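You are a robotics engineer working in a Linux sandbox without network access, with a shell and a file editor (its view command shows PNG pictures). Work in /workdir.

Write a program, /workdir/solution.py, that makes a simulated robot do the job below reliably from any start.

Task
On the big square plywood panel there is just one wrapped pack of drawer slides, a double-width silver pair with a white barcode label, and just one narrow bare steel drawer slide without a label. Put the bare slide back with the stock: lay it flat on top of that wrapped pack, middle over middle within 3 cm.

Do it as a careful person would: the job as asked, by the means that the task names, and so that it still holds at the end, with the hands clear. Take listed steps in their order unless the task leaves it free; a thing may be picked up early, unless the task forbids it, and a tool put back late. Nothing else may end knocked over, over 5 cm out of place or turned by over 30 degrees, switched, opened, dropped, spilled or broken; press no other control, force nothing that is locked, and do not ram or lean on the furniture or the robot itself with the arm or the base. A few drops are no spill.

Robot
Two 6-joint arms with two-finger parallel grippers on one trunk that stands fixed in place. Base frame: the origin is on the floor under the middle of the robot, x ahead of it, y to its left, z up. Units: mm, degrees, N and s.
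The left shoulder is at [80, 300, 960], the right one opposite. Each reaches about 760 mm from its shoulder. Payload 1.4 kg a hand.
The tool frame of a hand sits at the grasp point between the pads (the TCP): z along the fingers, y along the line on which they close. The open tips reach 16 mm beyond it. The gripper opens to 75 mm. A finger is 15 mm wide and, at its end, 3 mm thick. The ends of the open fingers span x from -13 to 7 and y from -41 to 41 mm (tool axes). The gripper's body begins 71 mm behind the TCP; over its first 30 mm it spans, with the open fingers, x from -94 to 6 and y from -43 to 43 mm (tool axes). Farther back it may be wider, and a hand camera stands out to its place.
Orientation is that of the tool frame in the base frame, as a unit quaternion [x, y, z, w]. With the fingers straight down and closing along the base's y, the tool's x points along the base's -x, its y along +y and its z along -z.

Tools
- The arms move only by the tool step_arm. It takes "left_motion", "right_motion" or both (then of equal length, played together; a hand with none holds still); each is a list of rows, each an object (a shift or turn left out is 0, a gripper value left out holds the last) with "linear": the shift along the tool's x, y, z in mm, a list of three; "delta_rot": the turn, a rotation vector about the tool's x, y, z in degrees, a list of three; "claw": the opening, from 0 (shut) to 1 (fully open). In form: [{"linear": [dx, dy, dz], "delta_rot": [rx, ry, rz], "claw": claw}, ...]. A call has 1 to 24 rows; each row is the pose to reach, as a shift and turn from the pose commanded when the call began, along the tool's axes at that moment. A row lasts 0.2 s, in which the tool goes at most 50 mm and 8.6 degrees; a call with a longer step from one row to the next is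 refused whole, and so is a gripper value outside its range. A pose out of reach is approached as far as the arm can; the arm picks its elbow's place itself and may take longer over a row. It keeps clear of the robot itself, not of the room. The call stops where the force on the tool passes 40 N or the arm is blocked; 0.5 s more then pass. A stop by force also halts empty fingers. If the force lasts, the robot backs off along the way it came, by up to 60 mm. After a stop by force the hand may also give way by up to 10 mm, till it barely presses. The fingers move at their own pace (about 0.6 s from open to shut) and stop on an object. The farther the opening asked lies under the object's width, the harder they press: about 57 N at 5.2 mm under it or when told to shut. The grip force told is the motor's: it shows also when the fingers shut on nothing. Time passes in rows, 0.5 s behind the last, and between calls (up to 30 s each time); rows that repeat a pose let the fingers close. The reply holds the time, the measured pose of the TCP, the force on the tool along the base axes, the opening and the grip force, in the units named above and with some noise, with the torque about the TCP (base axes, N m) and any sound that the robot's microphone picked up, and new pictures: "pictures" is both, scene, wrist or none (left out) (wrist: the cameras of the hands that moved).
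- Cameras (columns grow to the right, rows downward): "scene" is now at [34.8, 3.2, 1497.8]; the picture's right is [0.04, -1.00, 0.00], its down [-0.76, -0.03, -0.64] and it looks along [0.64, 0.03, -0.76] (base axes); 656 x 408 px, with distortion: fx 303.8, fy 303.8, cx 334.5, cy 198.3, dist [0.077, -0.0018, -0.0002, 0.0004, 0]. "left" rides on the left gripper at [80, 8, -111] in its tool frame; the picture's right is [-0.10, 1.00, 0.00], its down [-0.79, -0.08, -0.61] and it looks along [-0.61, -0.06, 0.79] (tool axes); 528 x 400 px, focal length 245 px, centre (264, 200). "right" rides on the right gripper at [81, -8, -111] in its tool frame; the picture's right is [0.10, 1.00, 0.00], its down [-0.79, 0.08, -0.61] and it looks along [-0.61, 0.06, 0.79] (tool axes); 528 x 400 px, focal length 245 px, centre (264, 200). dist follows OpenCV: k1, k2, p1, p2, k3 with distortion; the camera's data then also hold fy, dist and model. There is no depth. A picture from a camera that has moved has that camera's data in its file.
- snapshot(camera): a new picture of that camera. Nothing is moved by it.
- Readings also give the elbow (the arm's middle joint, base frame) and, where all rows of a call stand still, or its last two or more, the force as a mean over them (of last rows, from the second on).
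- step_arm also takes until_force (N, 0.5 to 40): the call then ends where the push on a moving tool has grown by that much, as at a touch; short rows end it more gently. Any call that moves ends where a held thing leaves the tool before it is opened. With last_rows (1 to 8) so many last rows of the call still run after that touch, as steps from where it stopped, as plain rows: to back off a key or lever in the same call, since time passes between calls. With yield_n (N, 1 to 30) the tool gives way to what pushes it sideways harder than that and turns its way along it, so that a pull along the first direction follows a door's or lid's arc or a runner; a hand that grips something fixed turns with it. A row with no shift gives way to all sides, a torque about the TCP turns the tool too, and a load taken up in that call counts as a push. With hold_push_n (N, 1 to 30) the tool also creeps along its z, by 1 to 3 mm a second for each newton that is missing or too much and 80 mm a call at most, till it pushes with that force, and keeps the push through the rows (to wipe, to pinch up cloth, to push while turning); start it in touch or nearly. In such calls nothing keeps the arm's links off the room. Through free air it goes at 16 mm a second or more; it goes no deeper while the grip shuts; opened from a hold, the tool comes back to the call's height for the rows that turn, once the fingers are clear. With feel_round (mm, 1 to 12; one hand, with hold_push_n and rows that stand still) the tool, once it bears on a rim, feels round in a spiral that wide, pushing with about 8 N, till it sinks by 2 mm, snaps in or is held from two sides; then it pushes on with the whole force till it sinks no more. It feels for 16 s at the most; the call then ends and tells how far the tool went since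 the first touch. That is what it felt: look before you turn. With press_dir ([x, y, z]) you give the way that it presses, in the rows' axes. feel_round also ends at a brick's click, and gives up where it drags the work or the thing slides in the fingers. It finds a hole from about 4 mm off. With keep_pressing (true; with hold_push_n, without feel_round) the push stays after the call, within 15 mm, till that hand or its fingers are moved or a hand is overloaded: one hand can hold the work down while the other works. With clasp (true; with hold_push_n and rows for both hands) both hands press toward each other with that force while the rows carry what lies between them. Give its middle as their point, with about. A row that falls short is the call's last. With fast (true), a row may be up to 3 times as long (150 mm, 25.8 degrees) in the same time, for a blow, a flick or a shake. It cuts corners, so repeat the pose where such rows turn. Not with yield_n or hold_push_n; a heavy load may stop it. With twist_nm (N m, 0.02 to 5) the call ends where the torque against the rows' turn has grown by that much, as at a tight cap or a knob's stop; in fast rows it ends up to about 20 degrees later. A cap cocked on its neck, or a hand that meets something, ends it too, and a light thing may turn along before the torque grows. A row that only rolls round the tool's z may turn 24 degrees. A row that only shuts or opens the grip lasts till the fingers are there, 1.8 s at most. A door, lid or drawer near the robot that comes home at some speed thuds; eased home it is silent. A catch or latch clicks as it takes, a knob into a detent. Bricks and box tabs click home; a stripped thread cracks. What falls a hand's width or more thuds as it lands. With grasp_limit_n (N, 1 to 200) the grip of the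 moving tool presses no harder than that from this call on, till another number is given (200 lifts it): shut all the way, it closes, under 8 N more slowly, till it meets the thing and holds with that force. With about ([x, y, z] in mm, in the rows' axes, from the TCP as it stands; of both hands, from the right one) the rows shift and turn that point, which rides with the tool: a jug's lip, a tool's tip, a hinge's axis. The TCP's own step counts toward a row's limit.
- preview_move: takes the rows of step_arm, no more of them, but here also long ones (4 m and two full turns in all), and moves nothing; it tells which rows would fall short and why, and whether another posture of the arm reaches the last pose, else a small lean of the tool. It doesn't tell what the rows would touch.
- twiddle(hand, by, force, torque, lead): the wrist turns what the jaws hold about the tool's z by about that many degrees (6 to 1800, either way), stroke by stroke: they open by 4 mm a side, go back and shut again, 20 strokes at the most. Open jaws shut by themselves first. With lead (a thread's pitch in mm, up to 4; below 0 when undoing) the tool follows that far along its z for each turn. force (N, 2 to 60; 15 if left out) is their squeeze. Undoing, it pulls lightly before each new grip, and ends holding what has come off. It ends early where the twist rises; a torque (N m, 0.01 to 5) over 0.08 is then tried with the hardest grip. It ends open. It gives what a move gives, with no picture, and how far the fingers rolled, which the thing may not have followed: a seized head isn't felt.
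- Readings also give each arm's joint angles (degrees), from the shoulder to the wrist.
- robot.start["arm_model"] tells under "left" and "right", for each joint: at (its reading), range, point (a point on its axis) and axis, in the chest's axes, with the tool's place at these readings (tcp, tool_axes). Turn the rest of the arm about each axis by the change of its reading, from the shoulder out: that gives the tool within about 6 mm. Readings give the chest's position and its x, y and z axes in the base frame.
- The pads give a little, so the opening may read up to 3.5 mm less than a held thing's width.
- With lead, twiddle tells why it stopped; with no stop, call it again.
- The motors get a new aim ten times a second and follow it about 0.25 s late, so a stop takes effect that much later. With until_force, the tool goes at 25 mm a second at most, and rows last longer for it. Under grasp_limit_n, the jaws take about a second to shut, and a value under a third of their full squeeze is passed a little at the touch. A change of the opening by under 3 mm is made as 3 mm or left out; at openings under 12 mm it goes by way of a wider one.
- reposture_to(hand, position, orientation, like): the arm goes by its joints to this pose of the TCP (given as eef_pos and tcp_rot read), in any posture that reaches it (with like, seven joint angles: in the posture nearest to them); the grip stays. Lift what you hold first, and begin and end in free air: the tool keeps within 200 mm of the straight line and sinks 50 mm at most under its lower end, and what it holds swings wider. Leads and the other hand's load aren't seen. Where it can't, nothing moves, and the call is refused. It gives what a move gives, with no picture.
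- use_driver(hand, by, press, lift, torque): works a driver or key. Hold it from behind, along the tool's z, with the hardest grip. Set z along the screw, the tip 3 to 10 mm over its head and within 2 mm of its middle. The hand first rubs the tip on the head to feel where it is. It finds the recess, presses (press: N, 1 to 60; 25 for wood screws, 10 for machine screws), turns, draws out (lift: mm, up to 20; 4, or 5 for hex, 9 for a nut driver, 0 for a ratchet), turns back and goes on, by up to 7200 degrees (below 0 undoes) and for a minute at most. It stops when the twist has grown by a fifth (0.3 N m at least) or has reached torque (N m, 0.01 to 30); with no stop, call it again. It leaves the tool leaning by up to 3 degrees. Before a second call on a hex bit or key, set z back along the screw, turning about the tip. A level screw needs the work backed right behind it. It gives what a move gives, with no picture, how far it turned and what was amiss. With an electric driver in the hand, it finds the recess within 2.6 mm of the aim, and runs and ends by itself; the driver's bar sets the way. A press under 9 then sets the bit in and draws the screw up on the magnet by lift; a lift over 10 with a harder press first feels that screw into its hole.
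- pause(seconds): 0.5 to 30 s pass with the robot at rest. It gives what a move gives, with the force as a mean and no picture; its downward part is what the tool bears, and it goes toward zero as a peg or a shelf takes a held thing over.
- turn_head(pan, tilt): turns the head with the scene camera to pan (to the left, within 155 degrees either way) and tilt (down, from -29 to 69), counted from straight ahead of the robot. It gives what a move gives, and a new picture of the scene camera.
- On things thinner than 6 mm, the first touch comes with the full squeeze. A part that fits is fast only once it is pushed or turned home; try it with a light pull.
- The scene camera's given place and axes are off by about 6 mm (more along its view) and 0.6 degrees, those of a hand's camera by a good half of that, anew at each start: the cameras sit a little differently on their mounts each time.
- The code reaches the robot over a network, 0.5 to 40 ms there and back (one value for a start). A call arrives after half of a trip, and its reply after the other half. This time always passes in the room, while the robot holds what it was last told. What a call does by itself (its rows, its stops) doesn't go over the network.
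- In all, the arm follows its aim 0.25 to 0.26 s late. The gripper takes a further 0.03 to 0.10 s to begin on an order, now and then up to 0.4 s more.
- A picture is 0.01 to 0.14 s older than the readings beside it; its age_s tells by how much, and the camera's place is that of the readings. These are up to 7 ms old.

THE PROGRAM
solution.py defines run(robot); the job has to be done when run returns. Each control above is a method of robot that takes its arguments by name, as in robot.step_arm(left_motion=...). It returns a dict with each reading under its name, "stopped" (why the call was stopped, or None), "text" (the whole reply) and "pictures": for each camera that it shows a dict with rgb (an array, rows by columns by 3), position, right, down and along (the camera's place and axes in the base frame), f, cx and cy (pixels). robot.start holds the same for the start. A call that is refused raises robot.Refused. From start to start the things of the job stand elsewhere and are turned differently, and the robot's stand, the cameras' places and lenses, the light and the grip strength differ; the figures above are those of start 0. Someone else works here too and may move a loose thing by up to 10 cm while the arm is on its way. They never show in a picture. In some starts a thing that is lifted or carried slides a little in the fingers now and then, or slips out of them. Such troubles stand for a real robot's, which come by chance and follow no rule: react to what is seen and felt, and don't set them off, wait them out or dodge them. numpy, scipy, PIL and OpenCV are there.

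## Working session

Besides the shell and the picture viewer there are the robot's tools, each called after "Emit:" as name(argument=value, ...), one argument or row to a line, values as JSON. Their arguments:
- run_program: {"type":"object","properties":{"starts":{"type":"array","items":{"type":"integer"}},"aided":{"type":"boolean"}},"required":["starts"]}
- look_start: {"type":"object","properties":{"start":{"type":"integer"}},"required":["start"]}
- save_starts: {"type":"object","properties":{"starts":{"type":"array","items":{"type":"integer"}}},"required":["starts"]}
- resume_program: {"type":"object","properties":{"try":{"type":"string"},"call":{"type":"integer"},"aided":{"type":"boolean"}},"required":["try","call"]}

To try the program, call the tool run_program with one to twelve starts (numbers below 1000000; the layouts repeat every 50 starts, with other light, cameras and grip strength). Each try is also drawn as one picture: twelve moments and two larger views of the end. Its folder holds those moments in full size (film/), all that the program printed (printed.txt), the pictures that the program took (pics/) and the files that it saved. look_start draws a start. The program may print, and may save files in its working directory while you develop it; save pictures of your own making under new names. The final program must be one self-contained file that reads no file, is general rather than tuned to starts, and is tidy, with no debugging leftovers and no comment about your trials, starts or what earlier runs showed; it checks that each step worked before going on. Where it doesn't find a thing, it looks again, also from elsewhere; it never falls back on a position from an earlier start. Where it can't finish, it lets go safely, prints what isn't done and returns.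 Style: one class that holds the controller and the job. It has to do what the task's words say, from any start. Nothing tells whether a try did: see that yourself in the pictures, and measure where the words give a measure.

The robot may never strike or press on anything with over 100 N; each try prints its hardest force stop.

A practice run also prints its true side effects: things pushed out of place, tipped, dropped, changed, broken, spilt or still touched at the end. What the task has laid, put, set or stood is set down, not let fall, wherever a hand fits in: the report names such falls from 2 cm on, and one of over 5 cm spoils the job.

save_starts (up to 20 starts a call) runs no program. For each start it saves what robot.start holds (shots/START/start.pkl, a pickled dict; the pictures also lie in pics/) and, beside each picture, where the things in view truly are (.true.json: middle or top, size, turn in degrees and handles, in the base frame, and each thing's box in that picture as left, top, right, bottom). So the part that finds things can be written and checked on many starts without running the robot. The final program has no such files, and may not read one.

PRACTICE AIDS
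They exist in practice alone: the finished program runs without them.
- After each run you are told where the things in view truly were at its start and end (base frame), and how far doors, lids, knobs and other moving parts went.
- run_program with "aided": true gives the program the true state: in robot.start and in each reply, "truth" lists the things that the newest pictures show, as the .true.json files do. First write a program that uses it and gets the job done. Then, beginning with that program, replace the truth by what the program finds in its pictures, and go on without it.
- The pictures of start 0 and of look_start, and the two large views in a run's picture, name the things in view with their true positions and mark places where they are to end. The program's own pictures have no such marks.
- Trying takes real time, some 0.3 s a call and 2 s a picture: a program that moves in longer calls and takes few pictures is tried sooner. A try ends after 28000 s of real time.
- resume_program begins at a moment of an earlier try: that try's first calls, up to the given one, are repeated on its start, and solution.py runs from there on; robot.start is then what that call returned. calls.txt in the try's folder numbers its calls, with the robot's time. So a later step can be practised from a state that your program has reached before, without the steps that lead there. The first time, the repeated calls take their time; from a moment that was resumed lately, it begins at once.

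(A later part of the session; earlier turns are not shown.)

View /workdir/pics/m.png

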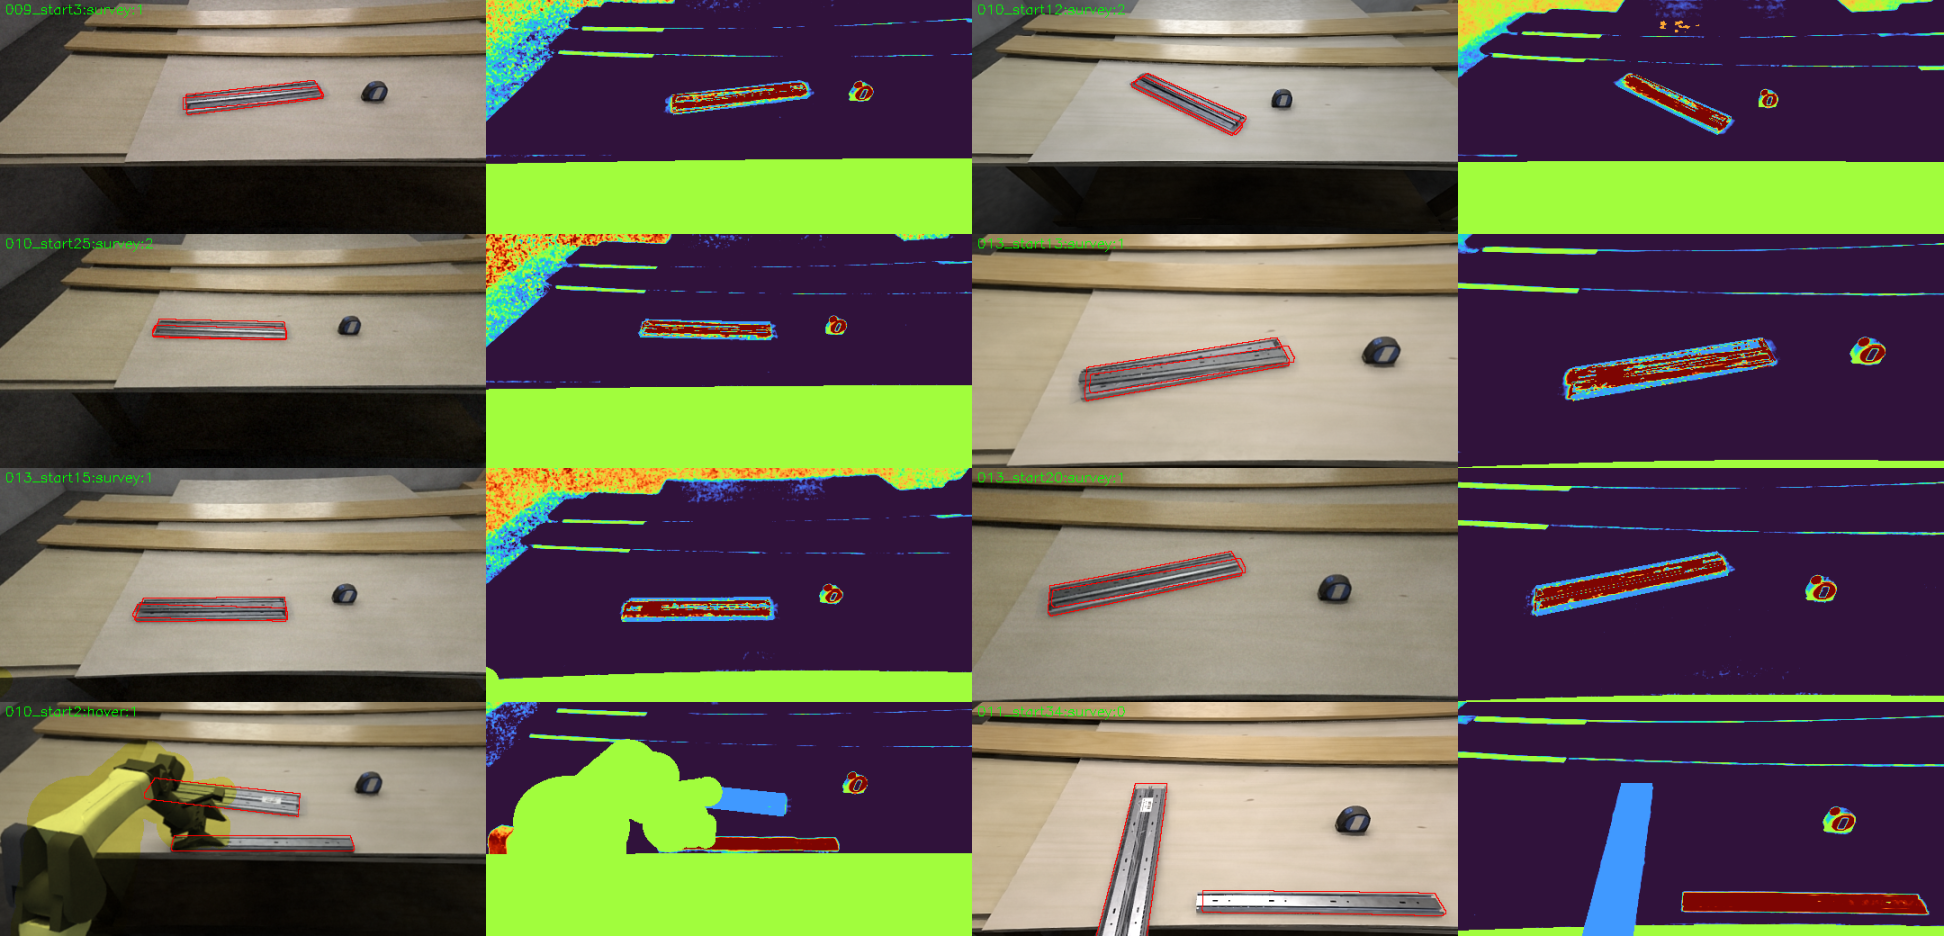

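```bash
cd /workdir; ls; ls src runs | head -120; cat src/core.py
```

```text
base.py
edges.json
feas.py
feas2.py
feas3.py
kin.py
mk.py
mont.py
pics
runs
shots
solution.py
src
start0
tab.py
vis0.py
runs:
002_start1
004_start8
005_start25
006_start8
007_start14
008_start14
009_start1
009_start3
010_start12
010_start16
010_start17
010_start2
010_start25
010_start37
011_start0
011_start17
011_start25
011_start30
011_start34
011_start37
011_start4
011_start5
012_start0
012_start3
013_start10
013_start11
013_start13
013_start14
013_start15
013_start18
013_start19
013_start20
013_start6
013_start7
013_start8
013_start9

src:
core.py
dev.py
exp.py
job.py
lg.py
plantest.py
see.py
show.py
summ.py
v1.py
v2.py
v3.py
vt.py
"""Lay the bare drawer slide on top of the wrapped pack, middle over middle."""
import cv2
import numpy as np
from scipy import ndimage, stats
from scipy.spatial.transform import Rotation

# The work (mm).
PANEL_Z = 932.0
SLIDE_LENGTH, SLIDE_WIDTH, SLIDE_HEIGHT = 500.0, 45.0, 13.0
PACK_LENGTH, PACK_WIDTH, PACK_HEIGHT = 505.0, 93.0, 15.0
SLIDE_SIZE = np.array([SLIDE_LENGTH, SLIDE_WIDTH, SLIDE_HEIGHT])
PACK_SIZE = np.array([PACK_LENGTH, PACK_WIDTH, PACK_HEIGHT])
PACK_TOP = PANEL_Z + PACK_HEIGHT
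SLIDE_WEIGHT = 5.4

# The arms (mm). Model joints: azimuth, shoulder, elbow, wrist pitch, wrist swing, roll.
SIDES = {"left": 1, "right": -1}
SHOULDER_OFFSET, UPPER_ARM, FOREARM, WRIST, HAND, TCP_OFFSET = 20.0, 264.0, 252.3, 73.8, 167.3, 44.3
JOINT_LOW = np.array([-140.0, -80.0, 10.0, -95.0, -84.0, -115.0])
JOINT_HIGH = np.array([140.0, 110.0, 155.0, 99.0, 84.0, 115.0])
JOINT_STIFFNESS = np.array([80.0, 80.0, 80.0, 10.0, 10.0, 10.0])
PARK_JOINTS = np.array([62.0, -8.0, 80.0, 80.0, 0.0, 30.0])
# Outer corners of the gripper's body and of its camera, in the tool frame.
HAND_HULL = np.array([[x, y, -71.0] for x in (-94, 6) for y in (-46, 46)]
                     + [[102.0, y, -100.0] for y in (-28, 28)])
# Rods (from, to, radius) that enclose the fingers, the gripper's body and the camera.
HAND_LINKS = [([0, -25, 0], [0, 25, 0], 26), ([-15, -25, -40], [-15, 25, -40], 40), ([-44, -20, -85], [-44, 20, -85], 66),
              ([-44, 0, -100], [-44, 0, -167], 52), ([-20, 0, -150], [85, 0, -115], 32)]
CARRY_Z = PACK_TOP + 32.0
HOVER = 42.0


class Retry(Exception):
    """A step did not work out; the job looks at the scene afresh."""


class SlideStacker:
    """Controller and job.

    A bar pose is (x, y, z, heading, roll, pitch): the slide's middle as it would lie flat, the
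    height of its lowest long edge, and its turns. Roll tips it about that edge. A grip is
    (hand, lean, offset, width): the fingers close across the slide, leaning along it. With a
    width of 0 they are shut and empty, and the bar pose is that of their tips.
    """

    def __init__(self, robot):
        self.robot = robot
        self.reply = robot.start
        self.aim = {hand: self.tool_reading(hand) for hand in SIDES}
        self.load = 0.0
        self.pack = None
        self.slide = None
        self.edge = None
        self.obstacles = np.zeros((0, 2))
        self.surveyed = None
        self.bare_pack = None

    # ------------------------------------------------------------------ geometry

    @staticmethod
    def unit(heading):
        angle = np.radians(heading)
        return np.stack([np.cos(angle), np.sin(angle)], -1)

    @staticmethod
    def wrap(angle, period=360.0):
        return (angle + period / 2) % period - period / 2

    @staticmethod
    def turn(axes, *angles):
        angles = np.stack(np.broadcast_arrays(*angles), -1)
        matrices = Rotation.from_euler(axes, angles.reshape(-1, len(axes)), degrees=True).as_matrix()
        return matrices.reshape(angles.shape[:-1] + (3, 3))

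    @staticmethod
    def stack(*columns):
        return np.stack(np.broadcast_arrays(*columns), -1).astype(float)

    @staticmethod
    def arm_root(hand):
        return np.array([60.0, 300.0 * SIDES[hand], 960.0])

    def joints(self, hand, position, axes):
        """Inverse kinematics; gives the joints and the span from shoulder to wrist."""
        x, y, z = axes[..., 0], axes[..., 1], axes[..., 2]
        wrist = position - HAND * z - TCP_OFFSET * x - self.arm_root(hand)
        azimuth = np.arctan2(wrist[..., 1], wrist[..., 0])
        out = self.stack(np.cos(azimuth), np.sin(azimuth), 0)
        pitch = np.arctan2((z * out).sum(-1), z[..., 2]) % (2 * np.pi)
        reach = np.hypot(wrist[..., 0], wrist[..., 1]) - SHOULDER_OFFSET - WRIST * np.sin(pitch)
        rise = wrist[..., 2] - WRIST * np.cos(pitch)
        span = np.hypot(reach, rise)
        elbow = np.arccos(np.clip((span ** 2 - UPPER_ARM ** 2 - FOREARM ** 2) / (2 * UPPER_ARM * FOREARM),
                                  -1, np.cos(np.radians(JOINT_LOW[2] + 2))))
        shoulder = np.arctan2(reach, rise) - np.arctan2(FOREARM * np.sin(elbow), UPPER_ARM + FOREARM * np.cos(elbow))
        swing = np.arcsin(np.clip(z[..., 1] * out[..., 0] - z[..., 0] * out[..., 1], -1, 1))
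        swing_axis = out * np.cos(pitch)[..., None] - self.stack(0, 0, np.sin(pitch))
        roll = np.arctan2((y * swing_axis).sum(-1), (x * swing_axis).sum(-1))
        return np.degrees(self.stack(azimuth, shoulder, elbow, pitch - shoulder - elbow, swing, roll)), span

    def forward(self, hand, joints):
        azimuth, shoulder, elbow, bend, swing, roll = np.radians(joints)
        out = np.array([np.cos(azimuth), np.sin(azimuth), 0.0])

        def link(angle):
            return out * np.sin(angle) + [0.0, 0.0, np.cos(angle)]

        pitch = shoulder + elbow + bend
        wrist = (self.arm_root(hand) + SHOULDER_OFFSET * out + UPPER_ARM * link(shoulder)
                 + FOREARM * link(shoulder + elbow) + WRIST * link(pitch))
        z = link(pitch) * np.cos(swing) + np.array([-out[1], out[0], 0.0]) * np.sin(swing)
        swing_axis = link(pitch + np.pi / 2)
        x = swing_axis * np.cos(roll) - np.cross(z, swing_axis) * np.sin(roll)
        return wrist + HAND * z + TCP_OFFSET * x, np.stack([x, np.cross(z, x), z], 1)

    def strain(self, hand, position, axes):
        """0 for an easy pose, 1 at the limit of the arm."""
        joints, span = self.joints(hand, position, axes)
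        parts = [(span - 486) / 23, (joints[..., 3] - 85) / 12, (np.abs(joints[..., 5]) - 102) / 10,
                 (np.abs(joints[..., 4]) - 60) / 15, (joints[..., 2] - 135) / 15]
        return np.maximum(np.max(parts, 0), 0)

    def seat(self, lean, offset):
        """Place of the TCP in the slide's axes, from the middle of its underside."""
        cos, sin = np.cos(np.radians(lean)), np.sin(np.radians(lean))
        return self.stack(offset - 3 * cos - 11 * sin, 0, 16 * cos + np.maximum(7 * sin, -13 * sin))

    def underside(self, bar, width=SLIDE_WIDTH):
        """Axes of the slide, and the way from the point of a bar pose to the middle of its underside."""
        axes = self.turn("ZYX", bar[..., 3], bar[..., 5], bar[..., 4])
        flat = self.turn("Z", bar[..., 3])
        return axes, np.sign(bar[..., 4:5]) * width / 2 * (axes[..., 1] - flat[..., 1])

    def tool_pose(self, grip, bar):
        _, lean, offset, width = grip
        axes, shift = self.underside(bar, width)
        position = bar[..., :3] + shift + (axes @ self.seat(lean, offset)[..., None])[..., 0]
        return position, axes @ self.turn("Y", 180.0 - lean)

    def bar_strain(self, grip, bar):
        return self.strain(grip[0], *self.tool_pose(grip, bar))

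    def hand_bottom(self, grip, bar):
        position, axes = self.tool_pose(grip, bar)
        return position[..., 2] + (axes[..., 2, :] @ HAND_HULL.T).min(-1)

    def gap(self, bar, points, length=SLIDE_LENGTH, width=SLIDE_WIDTH):
        """Distance from a bar's outline to the nearest of the points."""
        if not len(points):
            return np.full(bar.shape[:-1], np.inf)
        away = points - bar[..., None, :2]
        along = np.abs((away * self.unit(bar[..., None, 3])).sum(-1)) - length / 2
        across = np.abs((away * self.unit(bar[..., None, 3] + 90)).sum(-1)) - width / 2
        return np.hypot(np.maximum(along, 0), np.maximum(across, 0)).min(-1)

    def outline(self, bar, length, width):
        grid = self.stack(np.linspace(-length / 2, length / 2, 21)[:, None], [-width / 2, 0, width / 2])
        return bar[:2] + grid.reshape(-1, 2) @ np.array([self.unit(bar[3]), self.unit(bar[3] + 90)])

    def inside_edge(self, point):
        """How far a point lies behind the panel's front edge."""
        return point[..., 0] - self.edge[0] - self.edge[1] * point[..., 1]

    # ------------------------------------------------------------------ motion

    def tool_reading(self, hand):
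        return (np.array(self.reply[hand + "_eef_pos"], float),
                Rotation.from_quat(self.reply[hand + "_tcp_rot"]).as_matrix())

    def bar_reading(self, grip, near):
        position, axes = self.tool_reading(grip[0])
        heading, pitch, roll = Rotation.from_matrix(axes @ self.turn("Y", grip[1] - 180.0)).as_euler("ZYX", degrees=True)
        bar = np.array([0, 0, 0, near[3] + self.wrap(heading - near[3]), roll, pitch])
        bar[:3] = position - self.tool_pose(grip, bar)[0]
        return bar

    def motor_aim(self, hand, position, axes, load):
        """The command, within the joints' ranges, under which the soft arm bears a load at this pose."""
        joints = np.clip(self.joints(hand, position, axes)[0], JOINT_LOW, JOINT_HIGH)
        height = self.forward(hand, joints)[0][2]
        levers = np.array([self.forward(hand, joints + step)[0][2] - height for step in 0.01 * np.eye(6)])
        sag = np.degrees(load * levers / 1000 / np.radians(0.01) / JOINT_STIFFNESS)
        return self.forward(hand, np.clip(joints + sag, JOINT_LOW, JOINT_HIGH))

    def play(self, hand, poses, step=30.0, claw=None, pictures=None, rest=0):
        """Run the tool through poses, at most step mm a row."""
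        rows, last = [], self.aim[hand]
        for position, axes in poses:
            turn = Rotation.from_matrix(last[1].T @ axes).as_rotvec(degrees=True)
            count = int(max(np.linalg.norm(position - last[0]) / step, np.linalg.norm(turn) / min(step / 4, 7.5))) + 1
            rows += [(last[0] + (position - last[0]) * part,
                      last[1] @ Rotation.from_rotvec(turn * part, degrees=True).as_matrix())
                     for part in np.arange(1, count + 1) / count]
            last = (position, axes)
        rows += [last] * rest
        for first in range(0, len(rows), 24):
            origin, frame = self.aim[hand]
            chunk = rows[first:first + 24]
            motion = [{"linear": (frame.T @ (position - origin)).tolist(),
                       "delta_rot": Rotation.from_matrix(frame.T @ axes).as_rotvec(degrees=True).tolist(),
                       **({} if claw is None else {"claw": claw})} for position, axes in chunk]
            wanted = {"pictures": pictures} if pictures and first + 24 >= len(rows) else {}
            self.reply = self.robot.step_arm(**{hand + "_motion": motion}, **wanted)
            self.aim[hand] = chunk[-1]
            if self.reply["stopped"] or "out of reach" in self.reply["text"]:
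                self.aim[hand] = self.tool_reading(hand)
            if self.reply["stopped"]:
                raise Retry(self.reply["stopped"])

    def transit(self, hand, joints, **options):
        """Move the empty hand by its joints, high over the panel."""
        start = self.joints(hand, *self.aim[hand])[0]
        count = int(np.abs(joints - start).sum() / 9) + 2
        floor = min(self.aim[hand][0][2], self.forward(hand, joints)[0][2])
        poses = []
        for part in np.arange(1, count + 1) / count:
            position, axes = self.forward(hand, start + (joints - start) * part)
            if part < 1:
                position[2] = max(position[2], min(floor + 300 * min(part, 1 - part), PANEL_Z + 125))
            poses.append(self.motor_aim(hand, position, axes, 0.0))
        self.play(hand, poses, step=45.0, **options)

    def park(self, hand):
        """Take a hand to its place beside the trunk, out of the camera's view."""
        side = SIDES[hand]
        joints = PARK_JOINTS * [side, 1, 1, 1, side, side]
        home = self.forward(hand, joints)
        position, axes = self.aim[hand]
        if np.linalg.norm(home[0] - position) < 5:
            return
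        if position[2] < PANEL_Z + 40:
            self.play(hand, [self.motor_aim(hand, position + [0, 0, rise], axes, 0.0)
                             for rise in np.linspace(0, PANEL_Z + 70 - position[2], 5)[1:]])
        self.transit(hand, joints)
        self.reply = self.robot.reposture_to(hand=hand, position=home[0].tolist(),
                                             orientation=Rotation.from_matrix(home[1]).as_quat().tolist(),
                                             like=self.reply[hand + "_joint angles"])
        self.aim[hand] = home

    def move(self, grip, bars, load=0.0, step=12.0, **options):
        """Take the hand through bar poses, while the load that it makes up for goes over to load."""
        bars = np.atleast_2d(bars)
        loads = np.linspace(self.load, load, min(len(bars), 3) + 1)[1:]
        poses = [self.motor_aim(grip[0], *self.tool_pose(grip, bar), loads[min(index, len(loads) - 1)])
                 for index, bar in enumerate(bars)]
        self.load = load
        self.play(grip[0], poses, step=step, **options)

    def settle(self, grip, bar, load=0.0, **options):
        """Go to a bar pose and take out the error that the readings show; gives the trim used."""
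        self.move(grip, bar, load)
        trim = np.clip(bar - self.bar_reading(grip, bar), [-15, -15, -15, -4, -4, -4], [15, 15, 15, 4, 4, 4])
        self.move(grip, bar + trim, load, **options)
        return trim

    def touch_down(self, grip, bar, **options):
        """Lower the hand till it lags behind its command, so that it rests lightly on what is below."""
        bar = bar.copy()
        self.move(grip, bar + [0, 0, 8, 0, 0, 0], self.load, step=30.0 if self.load else 10.0)
        bar[2] -= 6
        give = 4 + 0.012 * np.linalg.norm(bar[:2] - self.arm_root(grip[0])[:2])
        for _ in range(5):
            self.move(grip, bar, -1.0, step=8.0)
            lag = self.bar_reading(grip, bar)[2] - bar[2]
            if lag > give:
                bar[2] += lag - give
                self.move(grip, bar, -1.0, step=8.0, **options)
                return bar
            bar[2] -= max(give - lag + 2, 7)
        raise Retry("nothing was felt under the hand")

    def set_fingers(self, hand, opening, **options):
        self.play(hand, [self.aim[hand]], claw=opening / 75.0, **options)

    def holding(self, hand):
        return abs(self.reply[hand + "_grip_width"] - SLIDE_WIDTH) < 3.5

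    # ------------------------------------------------------------------ planning

    def grasp_options(self, grip, spots, heading):
        """Cost and roll of the best way to take a slide that lies at each of the spots."""
        rolls = np.array([0, -4, 4, -8, 8])
        bars = self.stack(spots[:, None, 0], spots[:, None, 1], PANEL_Z, heading, rolls, 0)
        strain = self.bar_strain(grip, bars)
        above = np.min([self.bar_strain(grip, bars + [0, 0, HOVER, 0, extra, 0]) for extra in (-14, 0, 14)], 0)
        cost = 25 * strain ** 2 + 8 * above ** 2 + 0.25 * rolls ** 2 + 0.004 * grip[1] ** 2
        cost[(strain > 1) | (above > 1.2)] = np.inf
        return cost.min(1), rolls[cost.argmin(1)]

    def laying_option(self, grip, heading):
        """Cost and bar pose of the best way to lay the slide on the pack: in line, and little tipped."""
        skew, roll, short = np.meshgrid([0, -4, 4, -15, 15, -30, 30, -50, 50, -70, 70, 90],
                                        np.arange(-68, 69, 2), [0, 6, 12], indexing="ij")
        final = heading + self.wrap(self.pack[3] + skew - heading, 180)
        toward = self.arm_root(grip[0])[:2] - self.pack[:2]
        spot = self.pack[:2] + short[..., None] * toward / np.linalg.norm(toward)
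        bars = self.stack(spot[..., 0], spot[..., 1], PACK_TOP, final, roll, 0)
        strain = self.bar_strain(grip, bars)
        cost = (0.7 * np.abs(roll) + 1.2 * np.maximum(np.abs(roll) - 50, 0) + 4 * np.abs(skew)
                + 2.5 * short + 30 * strain ** 2)
        cost[(strain > 1) | (self.hand_bottom(grip, bars) < PACK_TOP + 6)] = np.inf
        best = np.unravel_index(cost.argmin(), cost.shape)
        return cost[best], bars[best]

    def grips(self, offsets=(0,)):
        for hand in SIDES:
            for heading in self.slide[3] + np.array([0, 180]):
                for lean in range(-30, 36, 5):
                    for offset in offsets:
                        yield (hand, lean, offset, SLIDE_WIDTH), self.wrap(heading)

    def free_spots(self):
        """Places on the panel to which the slide can be moved straight, without turning it."""
        along, across = np.meshgrid(np.arange(-340, 341, 20), [0, -20, -40, -70, 15], indexing="ij")
        heading = self.slide[3]
        inward = self.unit(heading + 90) * np.sign(self.unit(heading + 90)[0])
        moves = along.reshape(-1, 1) * self.unit(heading) + across.reshape(-1, 1) * inward
        ways = self.slide[:2] + moves[:, None] * np.linspace(0.2, 1, 5)[:, None]
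        bars = self.stack(ways[..., 0], ways[..., 1], 0, heading, 0, 0)
        things = np.vstack([self.obstacles, self.outline(self.pack, PACK_LENGTH + 40, PACK_WIDTH + 8)])
        free = self.gap(bars, things).min(1) >= min(25, self.gap(self.slide, things) - 1)
        free &= self.inside_edge(ways[:, -1]) >= min(45, self.inside_edge(self.slide) - 3)
        free &= np.linalg.norm(moves, axis=1) > 25
        effort = 0.03 * np.abs(along) + 0.1 * np.abs(across)
        return ways[free, -1], effort.ravel()[free]

    def plan(self):
        """The next thing to do: lay the slide on the pack, or first shift it to where that is easier."""
        spots, effort = self.free_spots()
        spots = np.vstack([self.slide[:2], spots])
        worth = np.full(len(spots), np.inf)
        best = (np.inf, None)
        for grip, heading in self.grips():
            laying, goal = self.laying_option(grip, heading)
            if np.isfinite(laying):
                taking, rolls = self.grasp_options(grip, spots, heading)
                worth = np.minimum(worth, taking + laying)
                if taking[0] + laying < best[0]:
                    start = self.stack(*spots[0], PANEL_Z, heading, rolls[0], 0)
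                    best = (taking[0] + laying, ("lay", grip, start, goal))
        worth[1:] += effort + 22
        useful = np.flatnonzero(worth < best[0])
        if len(useful):
            useful = np.r_[0, useful[useful > 0]]
            for grip, heading in self.grips((0, -60, 60, -110, 110, -160, 160, -195, 195, -225, 225)):
                if np.isinf(self.grasp_options(grip, spots[:1], heading)[0][0]):
                    continue
                taking, rolls = self.grasp_options(grip, spots[useful], heading)
                cost = worth[useful] + 0.5 * (taking + taking[0]) + 0.02 * abs(grip[2])
                pick = 1 + cost[1:].argmin()
                if cost[pick] < best[0]:
                    start, goal = (self.stack(*spots[useful[i]], PANEL_Z, heading, rolls[i], 0) for i in (0, pick))
                    best = (cost[pick], ("shift", grip, start, goal))
        return best

    def tipped(self, grip, bars):
        """The way through bars with the least roll that keeps it in reach; the first and last roll stay."""
        rolls = np.arange(-70, 71, 2.0)
        grid = np.repeat(bars[:, None], len(rolls), 1)
        grid[..., 4] = rolls
        strain = self.bar_strain(grip, grid)
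        cost = 60 * strain ** 2 + 0.05 * np.abs(rolls)
        bend = 0.1 * (rolls[:, None] - rolls) ** 2
        total, choices = 0.1 * (rolls - bars[0, 4]) ** 2, []
        for row in cost[1:]:
            choices.append((total + bend).argmin(1))
            total = (total + bend).min(1) + row
        index = [np.abs(rolls - bars[-1, 4]).argmin()]
        for choice in reversed(choices):
            index.insert(0, choice[index[0]])
        way = bars.copy()
        way[1:-1, 4] = rolls[index[1:-1]]
        return way, strain[np.arange(len(bars)), index].max()

    def route(self, grip, start, goal):
        """Bar poses that lift the slide and carry it over the goal, clear of what stands about."""
        robot_parts = np.array([[150.0, y] for y in range(-400, 401, 50)])
        things = np.vstack([self.obstacles, robot_parts])
        lifted, above = start.copy(), self.hover(grip, goal, CARRY_Z - goal[2])
        lifted[2] = above[2]
        along = self.unit(start[3]) * ((goal - start)[:2] @ self.unit(start[3]))
        best = (np.inf, None)
        for shift in ((goal - start)[:2] / 2, along, (goal - start)[:2] - along):
            for turned in (0.5, 0.0, 1.0):
                via = lifted + self.stack(*shift, 0, turned * (goal - start)[3], 0, 0)
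                corners = np.array([start, lifted, via, above])
                length = np.r_[0, np.cumsum(np.linalg.norm(np.diff(corners, axis=0) * [1, 1, 2, 4, 0, 0], axis=1) + 1)]
                marks = np.unique(np.r_[np.arange(0, length[-1] - 5, 17.0), length[-1]])
                way, strain = self.tipped(grip, np.array([np.interp(marks, length, column) for column in corners.T]).T)
                cost = (5 * max(70 - self.gap(way, things).min(), 0) + 200 * max(strain - 1, 0)
                        + 0.05 * length[-1] + 0.1 * np.abs(way[:, 4]).mean())
                if cost < best[0]:
                    best = (cost, way)
        return best[1]

    def hover(self, grip, bar, height):
        """The pose that high over a bar pose, rolled as far as the arm needs."""
        bars = bar + self.stack(0, 0, height, 0, np.arange(-16, 17, 2), 0)
        return bars[(self.bar_strain(grip, bars) ** 2 + 0.04 * np.abs(bars[:, 4] - bar[4])).argmin()]
```

```bash
cd /workdir; cat src/see.py; echo ------------; cat src/job.py; echo ------------; cat src/dev.py
```

```text
    # ------------------------------------------------------------------ seeing

    @staticmethod
    def sample(picture, image, points):
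        """Values of an image at the places where points of the room show in it; 0 outside."""
        away = points - np.asarray(picture["position"])
        depth = np.maximum(away @ picture["along"], 1.0)
        x, y = away @ picture["right"] / depth, away @ picture["down"] / depth
        k1, k2, p1, p2, k3 = picture.get("dist", [0.0] * 5)
        square = np.minimum(x * x + y * y, 4.0)
        gain = 1 + square * (k1 + square * (k2 + square * k3))
        column = picture["cx"] + picture["f"] * (x * gain + 2 * p1 * x * y + p2 * (square + 2 * x * x))
        row = picture["cy"] + picture.get("fy", picture["f"]) * (y * gain + 2 * p2 * x * y + p1 * (square + 2 * y * y))
        return ndimage.map_coordinates(image, [row, column], order=1)

    @staticmethod
    def rays(picture):
        """Unit direction of each pixel in the base frame."""
        height, width = picture["rgb"].shape[:2]
        pixels = np.dstack(np.meshgrid(np.arange(width), np.arange(height))).astype(float)
        lens = np.array([[picture["f"], 0, picture["cx"]], [0, picture["fy"], picture["cy"]], [0, 0, 1]])
        flat = cv2.undistortPoints(pixels.reshape(-1, 1, 2), lens, np.array(picture["dist"], float))
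        rays = flat.reshape(height, width, 2) @ np.array([picture["right"], picture["down"]]) + picture["along"]
        return rays / np.linalg.norm(rays, axis=-1, keepdims=True)

    @staticmethod
    def ground(view, z):
        """Where each pixel's ray meets the level z."""
        return view["position"] + view["rays"] * (z - view["position"][2]) / np.minimum(view["rays"][..., 2:], -0.01)

    def covered(self, view, bar, size, margin):
        """Pixels in which a box at a bar pose shows."""
        axes, shift = self.underside(bar)
        origin = (view["position"] - bar[:3] - shift) @ axes - [0, 0, size[2] / 2]
        rays = view["rays"] @ axes + 1e-9
        first, second = ((side * (size / 2 + margin) - origin) / rays for side in (-1, 1))
        return np.minimum(first, second).max(-1) < np.maximum(first, second).min(-1)

    def behind_arms(self, view):
        """Pixels that the arms may hide, from a chain of balls along each."""
        hidden = np.zeros(view["rays"].shape[:2], bool)
        for hand in SIDES:
            position, axes = self.tool_reading(hand)
            azimuth, *bends = self.joints(hand, position, axes)[0][:4]
            frame = self.turn("ZY", azimuth, sum(bends))
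            swing = position + axes @ [-TCP_OFFSET, 0, -HAND]
            wrist = swing - WRIST * frame[:, 2]
            elbow = np.array(self.reply[hand + "_elbow"], float)
            bend = elbow + 0.3 * (wrist - elbow) + [0, 0, 55]
            links = [(self.arm_root(hand), elbow, 70), (elbow, bend, 72), (bend, wrist + [0, 0, 15], 52),
                     (wrist, swing, 60), (swing, swing - 70 * frame[:, 0], 50)]
            links += [(position + axes @ start, position + axes @ end, radius) for start, end, radius in HAND_LINKS]
            for start, end, radius in links:
                for centre in np.linspace(start, end, int(np.linalg.norm(end - start) / radius * 1.6) + 2):
                    away = centre - view["position"]
                    hidden |= view["rays"] @ away > np.sqrt(max(away @ away - radius ** 2, 0))
        return hidden

    def read_scene(self):
        """The newest scene picture with, per pixel, its brightness against the plywood and its
        evidence for steel: 1 for steel, -1 for wood, 0 where it is dark or hidden."""
        view = dict(self.reply["pictures"]["scene"])
        view["position"] = np.array(view["position"], float)
        view["rays"] = self.rays(view)
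        view["open"] = ~self.behind_arms(view)
        rgb = cv2.GaussianBlur(view["rgb"].astype(np.float32), (0, 0), 0.6) + 6
        x, y, _ = np.moveaxis(self.ground(view, PANEL_Z), -1, 0)
        middle = view["open"] & (np.abs(x - 670) < 190) & (np.abs(y + 60) < 360)
        if middle.sum() < 300:
            raise Retry("the panel is not in view")
        wood = np.median(rgb[middle], 0)
        shade = np.log(rgb / wood)
        view["light"] = shade.mean(-1)
        blue = shade[..., 2] - shade[..., 0]
        samples = blue[middle & (blue > 0.1) & (view["light"] > -1)]
        contrast = np.clip(np.median(samples), 0.14, 0.35) if len(samples) > 100 else 0.22
        steel = np.clip((blue / contrast - 0.52) / 0.35, -1, 1)
        glare = (rgb.min(-1) > 240) & (view["light"] > 0.15)
        steel[glare] = np.maximum(steel[glare], 0.4)
        view["steel"] = steel * np.clip((view["light"] + 1.6) / 0.4, 0, 1) * view["open"]
        self.edge = self.edge or self.find_edge(view)
        view["steel"] *= self.inside_edge(self.ground(view, PANEL_Z)) > 0
        return view

    def search(self, view, evidence, size):
        """Rough bar pose at which a flat box of this size gathers the most evidence."""
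        cell = 5.0
        x, y = np.meshgrid(np.arange(150, 1150, cell), np.arange(-750, 750, cell), indexing="ij")
        plan = self.sample(view, evidence, self.stack(x, y, PANEL_Z + size[2] / 2)).astype(np.float32)
        offsets = self.stack(*np.meshgrid(*[np.arange(-55, 56) * cell] * 2, indexing="ij"))
        best = (-np.inf, None)
        for heading in np.arange(0, 180, 3.0):
            outside = np.maximum(np.abs(offsets @ self.unit(heading)) - size[0] / 2,
                                 np.abs(offsets @ self.unit(heading + 90)) - size[1] / 2 - 5)
            kernel = (outside < 0) - 0.6 * ((outside >= 0) & (outside < 12))
            score = cv2.filter2D(plan, -1, kernel.astype(np.float32), borderType=cv2.BORDER_CONSTANT)
            score[x > 950] = -np.inf
            peak = np.unravel_index(score.argmax(), score.shape)
            if score[peak] > best[0]:
                best = (score[peak], self.stack(x[peak], y[peak], PANEL_Z, heading, 0, 0))
        return best[1]

    def fit(self, view, evidence, bar, size, reach=12.0, rim=1.0):
        """Shift and turn a bar pose till the box's outline holds the evidence and its rim holds none.

        Gives the pose and the mean evidence inside.
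        """
        axes, shift = self.underside(bar)
        corners = np.array([[0, y, z] for y in (-size[1] / 2, size[1] / 2) for z in (0, size[2])])
        sight = corners - (view["position"] - bar[:3] - shift) @ axes
        near, far = corners[np.argsort(np.arctan2(sight[:, 1], -sight[:, 2]))[[0, -1]]]
        breadth = np.linalg.norm(far - near)
        ends = size[0] / 2 + np.arange(-10.5, 9, 3.0)
        along = np.r_[-ends[::-1], np.linspace(-1, 1, 40) * (size[0] / 2 - 18), ends]
        across = np.linspace(0, breadth, 2 * int(breadth / 3) + 1)[1::2]
        across = np.r_[-7.5, -4.5, -1.5, across, breadth + np.array([1.5, 4.5, 7.5])]
        inside = (np.abs(along) < size[0] / 2)[:, None] & (across > 0) & (across < breadth)
        weights = np.gradient(along)[:, None] * np.where(inside, 1.0, -rim)
        card = near + along[:, None, None] * [1, 0, 0] + across[:, None] * (far - near) / breadth
        card = (card.reshape(-1, 3) @ axes.T + shift) @ self.turn("Z", bar[3])
        start, bar = bar, bar.copy()
        while reach > 1:
            steps = np.stack(np.meshgrid(*[np.linspace(-reach, reach, 7)] * 3), -1).reshape(-1, 3)
            spots = bar[:2] + steps[:, :2] @ np.array([self.unit(bar[3]), self.unit(bar[3] + 90)])
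            bars = self.stack(*spots.T, bar[2], bar[3] + steps[:, 2] / 5, bar[4], bar[5])
            values = self.sample(view, evidence, bars[:, None, :3] + card @ self.turn("Z", -bars[:, 3]))
            drift = np.linalg.norm((bars - start)[:, :4] * [1, 1, 0, 3], axis=1)
            best = (values @ weights.ravel() - 1.5 * drift).argmax()
            bar, reach = bars[best], reach * 0.45
        return bar, np.average(values[best], weights=(weights * inside).ravel())

    def slide_evidence(self, view):
        """Evidence for the slide: steel beside the pack and, on the pack, a change from how it looked bare."""
        evidence = view["steel"].copy()
        on_pack = self.covered(view, self.pack, PACK_SIZE, 1.5)
        evidence[on_pack] = -0.5
        if self.bare_pack is not None:
            before, pose = self.bare_pack
            points = (self.ground(view, PACK_TOP)[on_pack] - self.pack[:3]) @ self.turn("Z", self.pack[3] - pose[3])
            change = np.abs(view["light"][on_pack] - self.sample(before, before["light"], points + pose[:3]))
            evidence[on_pack] = np.clip((change - 0.08) / 0.08, -0.6, 1)
        return evidence * view["open"]

    def find_edge(self, view):
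        """Line of the panel's front edge, where the dark below gives way to plywood."""
        x, y = np.meshgrid(np.arange(220.0, 720.0), np.arange(-520.0, 330.0, 10))
        points = self.stack(x, y, PANEL_Z)
        light, steel = (self.sample(view, view[name], points) for name in ("light", "steel"))
        wood = ndimage.minimum_filter1d(((light > -0.5) & (steel < -0.3)).astype(int), 12, origin=-6)
        rows, first = np.arange(len(x)), wood.argmax(1)
        clean = (first > 14) & (light[rows, first - 14] < -0.7) & (steel[rows, first - 14] < 0.5)
        if clean.sum() < 10:
            raise Retry("the panel's edge was not found")
        slope, offset = stats.siegelslopes(x[rows, first][clean], y[clean, 0])
        return offset, slope

    def find_obstacles(self, view):
        """Points of the other things that stand on the panel."""
        points = self.ground(view, PANEL_Z + 25)
        other = view["open"] & ((view["steel"] > 0.5) | (view["light"] < -0.9))
        other &= (self.inside_edge(points) > 15) & (points[..., 0] < 900) & (np.abs(points[..., 1]) < 700)
        other &= ~self.covered(view, self.slide, SLIDE_SIZE, 14) & ~self.covered(view, self.pack, PACK_SIZE, 14)
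        other = ndimage.binary_opening(other, np.ones((4, 4)))
        return np.unique(np.round(points[other][:, :2] / 15), axis=0) * 15

    def on_pack(self, bar):
        return self.gap(self.pack, bar[None, :2], PACK_LENGTH, PACK_WIDTH) == 0

    def locate(self, view):
        """Find the pack and the slide in a view of the whole panel."""
        pack, match = None, 0
        if self.pack is not None:
            pack, match = self.fit(view, np.minimum(view["steel"], 0), self.pack, PACK_SIZE - [4, 4, 0], rim=0.0)
            match = self.fit(view, view["steel"], pack, PACK_SIZE, reach=1.5)[1]
        if match < 0.7:
            pack, match = self.fit(view, view["steel"], self.search(view, view["steel"], PACK_SIZE), PACK_SIZE)
            if match < 0.55:
                return False
            if self.pack is not None:
                pack[3] = self.pack[3] + self.wrap(pack[3] - self.pack[3], 180)
        self.pack = pack
        evidence = self.slide_evidence(view)
        slide, match = self.fit(view, evidence, self.search(view, evidence, SLIDE_SIZE), SLIDE_SIZE)
        raised = slide.copy()
        raised[:3] = view["position"] + (slide[:3] - view["position"]) * (view["position"][2] - PACK_TOP) / (view["position"][2] - PANEL_Z)
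        if self.on_pack(raised):
            slide, match = self.fit(view, evidence, raised, SLIDE_SIZE, reach=6.0)
        self.match = match
        if match < 0.15:
            return False
        self.slide = slide
        if self.gap(slide, self.outline(pack, PACK_LENGTH, PACK_WIDTH)) > 30 or self.bare_pack is None:
            self.pack = self.fit(view, view["steel"], pack, PACK_SIZE)[0]
            self.bare_pack = (view, self.pack)
        self.obstacles = self.find_obstacles(view)
        self.surveyed = view
        return True

    def disturbed(self, view, ignore=()):
        """Whether steel has come or gone on the panel since the survey, apart from around some bar poses."""
        points = self.ground(view, PANEL_Z)
        flipped = view["steel"] * self.surveyed["steel"] < -0.5
        flipped &= (self.inside_edge(points) > 0) & (points[..., 0] < 1000) & (np.abs(points[..., 1]) < 650)
        for bar in ignore:
            flipped &= ~self.covered(view, bar, SLIDE_SIZE, np.array([40, 25, 25]))
        return ndimage.binary_opening(flipped, np.ones((2, 2))).sum()

    def beside_slide(self, grip, bar):
        """How far to its left the hand camera sees the slide from a bar pose, or None.

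        The slide shows as two bands rich in edges, with a plain middle and plain ground outside.
        """
        picture = self.reply["pictures"][grip[0]]
        light = np.log(cv2.GaussianBlur(picture["rgb"].astype(np.float32), (0, 0), 0.7).mean(-1) + 12)
        along = np.arange(-60.0, 50.0, 2)
        along = along[np.abs(along + grip[2]) < SLIDE_LENGTH / 2 - 20]
        across = np.arange(-75.0, 75.1, 0.5)
        offsets = np.arange(-32.0, 32.5, 0.5)
        best = (0.3, None)
        for skew in np.arange(-7, 7.5, 1.0):
            spots = (bar[:2] + grip[2] * self.unit(bar[3]) + along[:, None, None] * self.unit(bar[3] + skew)
                     + across[:, None] * self.unit(bar[3] + 90))
            strip = self.sample(picture, light, self.stack(spots[..., 0], spots[..., 1], bar[2] + SLIDE_HEIGHT - 2))
            edges = np.tanh(np.abs(np.median(np.gradient(strip, axis=1), 0)) / 0.035)
            for scale in np.arange(0.85, 1.2, 0.04):
                def band(low, high):
                    return np.interp(offsets[:, None] + scale * np.linspace(low, high, 20), across, edges).mean(1)

                sides = np.array([band(-24, -12), band(12, 24)])
                score = sides.min(0) + 0.5 * sides.mean(0) - band(-8, 8) - 0.4 * (band(-34, -27) + band(27, 34))
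                if score.max() > best[0]:
                    best = (score.max(), offsets[score.argmax()])
        self.match = best[0]
        return best[1]
------------

    # ------------------------------------------------------------------ the job

    def reach_over(self, grip, bar, opening):
        """Bring the empty hand over a bar pose; gives the trim that the arm needs there."""
        hand = grip[0]
        high = self.tool_pose(grip, self.hover(grip, bar, HOVER + 45))
        self.transit(hand, np.clip(self.joints(hand, *high)[0], JOINT_LOW, JOINT_HIGH), claw=opening / 75.0)
        return self.settle(grip, self.hover(grip, bar, HOVER), pictures="both")

    def take(self, grip, bar):
        """Grip the slide; gives the difference between the command and the slide's pose."""
        hand = grip[0]
        trim = self.reach_over(grip, bar, 75.0)
        self.note("hover", grip, bar)
        trim[2] = 0
        command = self.touch_down(grip, bar + trim)
        self.set_fingers(hand, 0.0, pictures="both")
        self.note("grip", grip, bar)
        if not self.holding(hand):
            raise Retry("the fingers missed the slide")
        error = self.bar_reading(grip, bar) - bar
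        return error

    def let_go(self, grip, bar):
        """Open the fingers a little, so that the slide settles flat, and draw them out along themselves."""
        hand = grip[0]
        self.set_fingers(hand, 55.0)
        position, axes = self.aim[hand]
        away = np.array([0, 0, 1.0]) - axes[:, 2]
        away /= np.linalg.norm(away)
        self.load = 0.0
        self.play(hand, [self.motor_aim(hand, position + way * away, axes, 0.0) for way in (15, 30, 45, 65)], step=10.0)

    def shift(self, grip, start, goal):
        error = self.take(grip, start) * [1, 1, 0, 1, 0, 0]
        count = int(np.linalg.norm((goal - start)[:2]) / 15) + 2
        way = np.array([self.hover(grip, bar, 16) for bar in np.linspace(start, goal, count) + error])
        load = SLIDE_WEIGHT * 250 / (250 + abs(grip[2]))
        self.move(grip, way[:1], load, step=8.0)
        self.move(grip, way[1:], load, step=16.0)
        trim = self.settle(grip, way[-1], load, pictures="scene")
        self.note("shifted", grip, goal)
        trim[2] = 0
        self.let_go(grip, self.touch_down(grip, goal + error + trim))

    def lay(self, grip, start, goal):
        error = self.take(grip, start) * [1, 1, 0, 1, 0, 0]
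        way = self.route(grip, start + error, goal + error)
        lift = np.argmax(way[:, 2] > CARRY_Z - 1) + 1
        self.move(grip, way[1:lift], SLIDE_WEIGHT, step=10.0, pictures="both")
        self.note("lifted", grip, way[lift - 1])
        self.move(grip, way[lift:], SLIDE_WEIGHT, step=30.0, pictures="both")
        self.note("over", grip, way[-1])
        command = self.touch_down(grip, goal + error, pictures="both")
        self.note("set", grip, goal + error)
        self.let_go(grip, command)

    def pointer(self, tips):
        """Grip and bar poses with which the shut fingers best follow these places."""
        best = (np.inf, None)
        for hand in SIDES:
            out = tips[0, :2] - self.arm_root(hand)[:2]
            for side in (1, -1):
                for roll in range(0, 55, 3):
                    grip = (hand, 0, 0, 0.0)
                    bars = self.stack(*tips.T, np.degrees(np.arctan2(out[1], out[0])) - 90 * side, roll * side, 0)
                    strain = max(self.bar_strain(grip, bars).max(), self.bar_strain(grip, bars[0] + [0, 0, HOVER, 0, 0, 0]) - 0.3)
                    cost = 60 * strain ** 2 + roll + 0.01 * np.linalg.norm(out)
                    if strain <= 1 and cost < best[0]:
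                        best = (cost, (grip, bars))
        return best[1]

    def push(self, contact, way, floor):
        """Put the shut fingers down beside the slide and move it by way."""
        direction = way / np.linalg.norm(way)
        tips = self.stack(*np.array([contact - 30 * direction, contact + way]).T, floor)
        found = self.pointer(tips)
        if found is None:
            raise Retry("the slide is out of reach")
        grip, bars = found
        trim = self.reach_over(grip, bars[0], 0.0)
        trim[2] = 0
        self.note("hover", grip, bars[0])
        command = self.touch_down(grip, bars[0] + trim, pictures="both")
        self.note("down", grip, bars[0])
        self.move(grip, command + (bars[1] - bars[0]) * 0.5, self.load, step=8.0, pictures="both")
        self.note("half", grip, bars[1])
        self.move(grip, command + bars[1] - bars[0], self.load, step=8.0, pictures="both")
        self.note("pushed", grip, bars[1])
        back = command + bars[1] - bars[0] - self.stack(*(10 * direction), 0, 0, 0, 0)
        self.move(grip, [back + [0, 0, 15, 0, 0, 0], self.hover(grip, back, 60)], 0.0)

    def draw_near(self):
        inward = self.unit(self.slide[3] + 90) * np.sign(self.unit(self.slide[3] + 90)[0])
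        distance = min(self.inside_edge(self.slide) - 35, 70)
        self.push(self.slide[:2] + inward * (SLIDE_WIDTH / 2 + 10), -distance * inward, PANEL_Z)

    def clear_view(self):
        for hand in SIDES:
            self.park(hand)

    def work(self):
        self.clear_view()
        self.reply = self.robot.turn_head(pan=0, tilt=48)
        for attempt in range(4):
            self.survey()
            if np.linalg.norm(self.slide[:2] - self.pack[:2]) < 60:
                return
            cost, step = self.plan()
            print("plan", np.round(cost), *([step[0], step[1][:3], step[2][3:5], step[3][[0, 1, 3, 4]]] if step else []))
            try:
                if step is None or cost > 170:
                    self.draw_near()
                else:
                    getattr(self, step[0])(*step[1:])
            except Retry as problem:
                print("retry:", problem)
                for hand in SIDES:
                    self.set_fingers(hand, 75.0)
                self.load = 0.0
            self.clear_view()
            self.reply = self.robot.snapshot(camera="scene")
------------


import pickle
np.set_printoptions(precision=1, suppress=True, linewidth=200)


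class Spy:
    def __init__(self, robot):
        self.robot, self.start, self.log, self.Refused = robot, robot.start, [["start", robot.start, None]], robot.Refused

    def __getattr__(self, name):
        def call(**kw):
            reply = getattr(self.robot, name)(**kw)
            self.log.append([name, reply, None])
            return reply
        return call


class Dev(SlideStacker):
    def truth(self, name):
        for t in self.reply.get("truth", []):
            if t["name"] == name:
                return t

    def note(self, tag, grip, bar):
        self.robot.log[-1][0] = tag
        self.robot.log[-1][2] = dict(grip=grip, bar=bar, read=self.bar_reading(grip, bar), aim=self.aim[grip[0]], slide=self.slide, pack=self.pack)
        t = self.truth("drawer slide") if self.reply.get("pictures") else None
        h = grip[0]
        p = self.truth("wrapped drawer slide pack") if t else None
        if p and np.linalg.norm(p["centre"][:2] - self.pack[:2]) > 3:
            print("PACK MOVED", tag, p["centre"], p["yaw"])
        if t and tag == "hover" and np.linalg.norm(t["centre"][:2] - self.slide[:2]) > 3:
            print("SLIDE MOVED", t["centre"], t["yaw"])
        if tag in ("grip", "set", "pushed"):
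            print(tag, (self.bar_reading(grip, bar) - bar).round().astype(int), *(np.array([*t["centre"], t["yaw"], t["tilt"], t["foot_top_z"][0]]).astype(int) if t else []))

    def survey(self):
        self.robot.log[-1][0] = "survey"
        s, p, m = (self.truth(n) for n in ("drawer slide", "wrapped drawer slide pack", "tape measure"))
        self.slide = np.array([*s["centre"][:2], 932, s["yaw"], 0, 0.0])
        self.pack = np.array([*p["centre"][:2], 932, p["yaw"], 0, 0.0])
        pic = self.reply["pictures"]["scene"]
        x = np.arange(700, 200, -1.0)
        d = self.stack(x[:, None], np.arange(-100, 60, 4.0), 932) - pic["position"]
        u, v = d @ pic["right"] / (d @ pic["along"]), d @ pic["down"] / (d @ pic["along"])
        g = 1 + pic["dist"][0] * (u * u + v * v)
        prof = np.median(pic["rgb"][(pic["cy"] + pic["fy"] * v * g).astype(int), (pic["cx"] + pic["f"] * u * g).astype(int), 0], 1)
        self.edge = (x[np.max(np.nonzero(prof > 0.5 * prof.max()))], 0)
        print("edge", self.edge[0], "ERR", self.slide[:2] - self.pack[:2], round(self.wrap(s["yaw"] - p["yaw"], 180), 1))


def run(robot):
    spy = Spy(robot)
    try:
        Dev(spy).work()
    finally:
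        pickle.dump(spy.log, open("log.pkl", "wb"))
```

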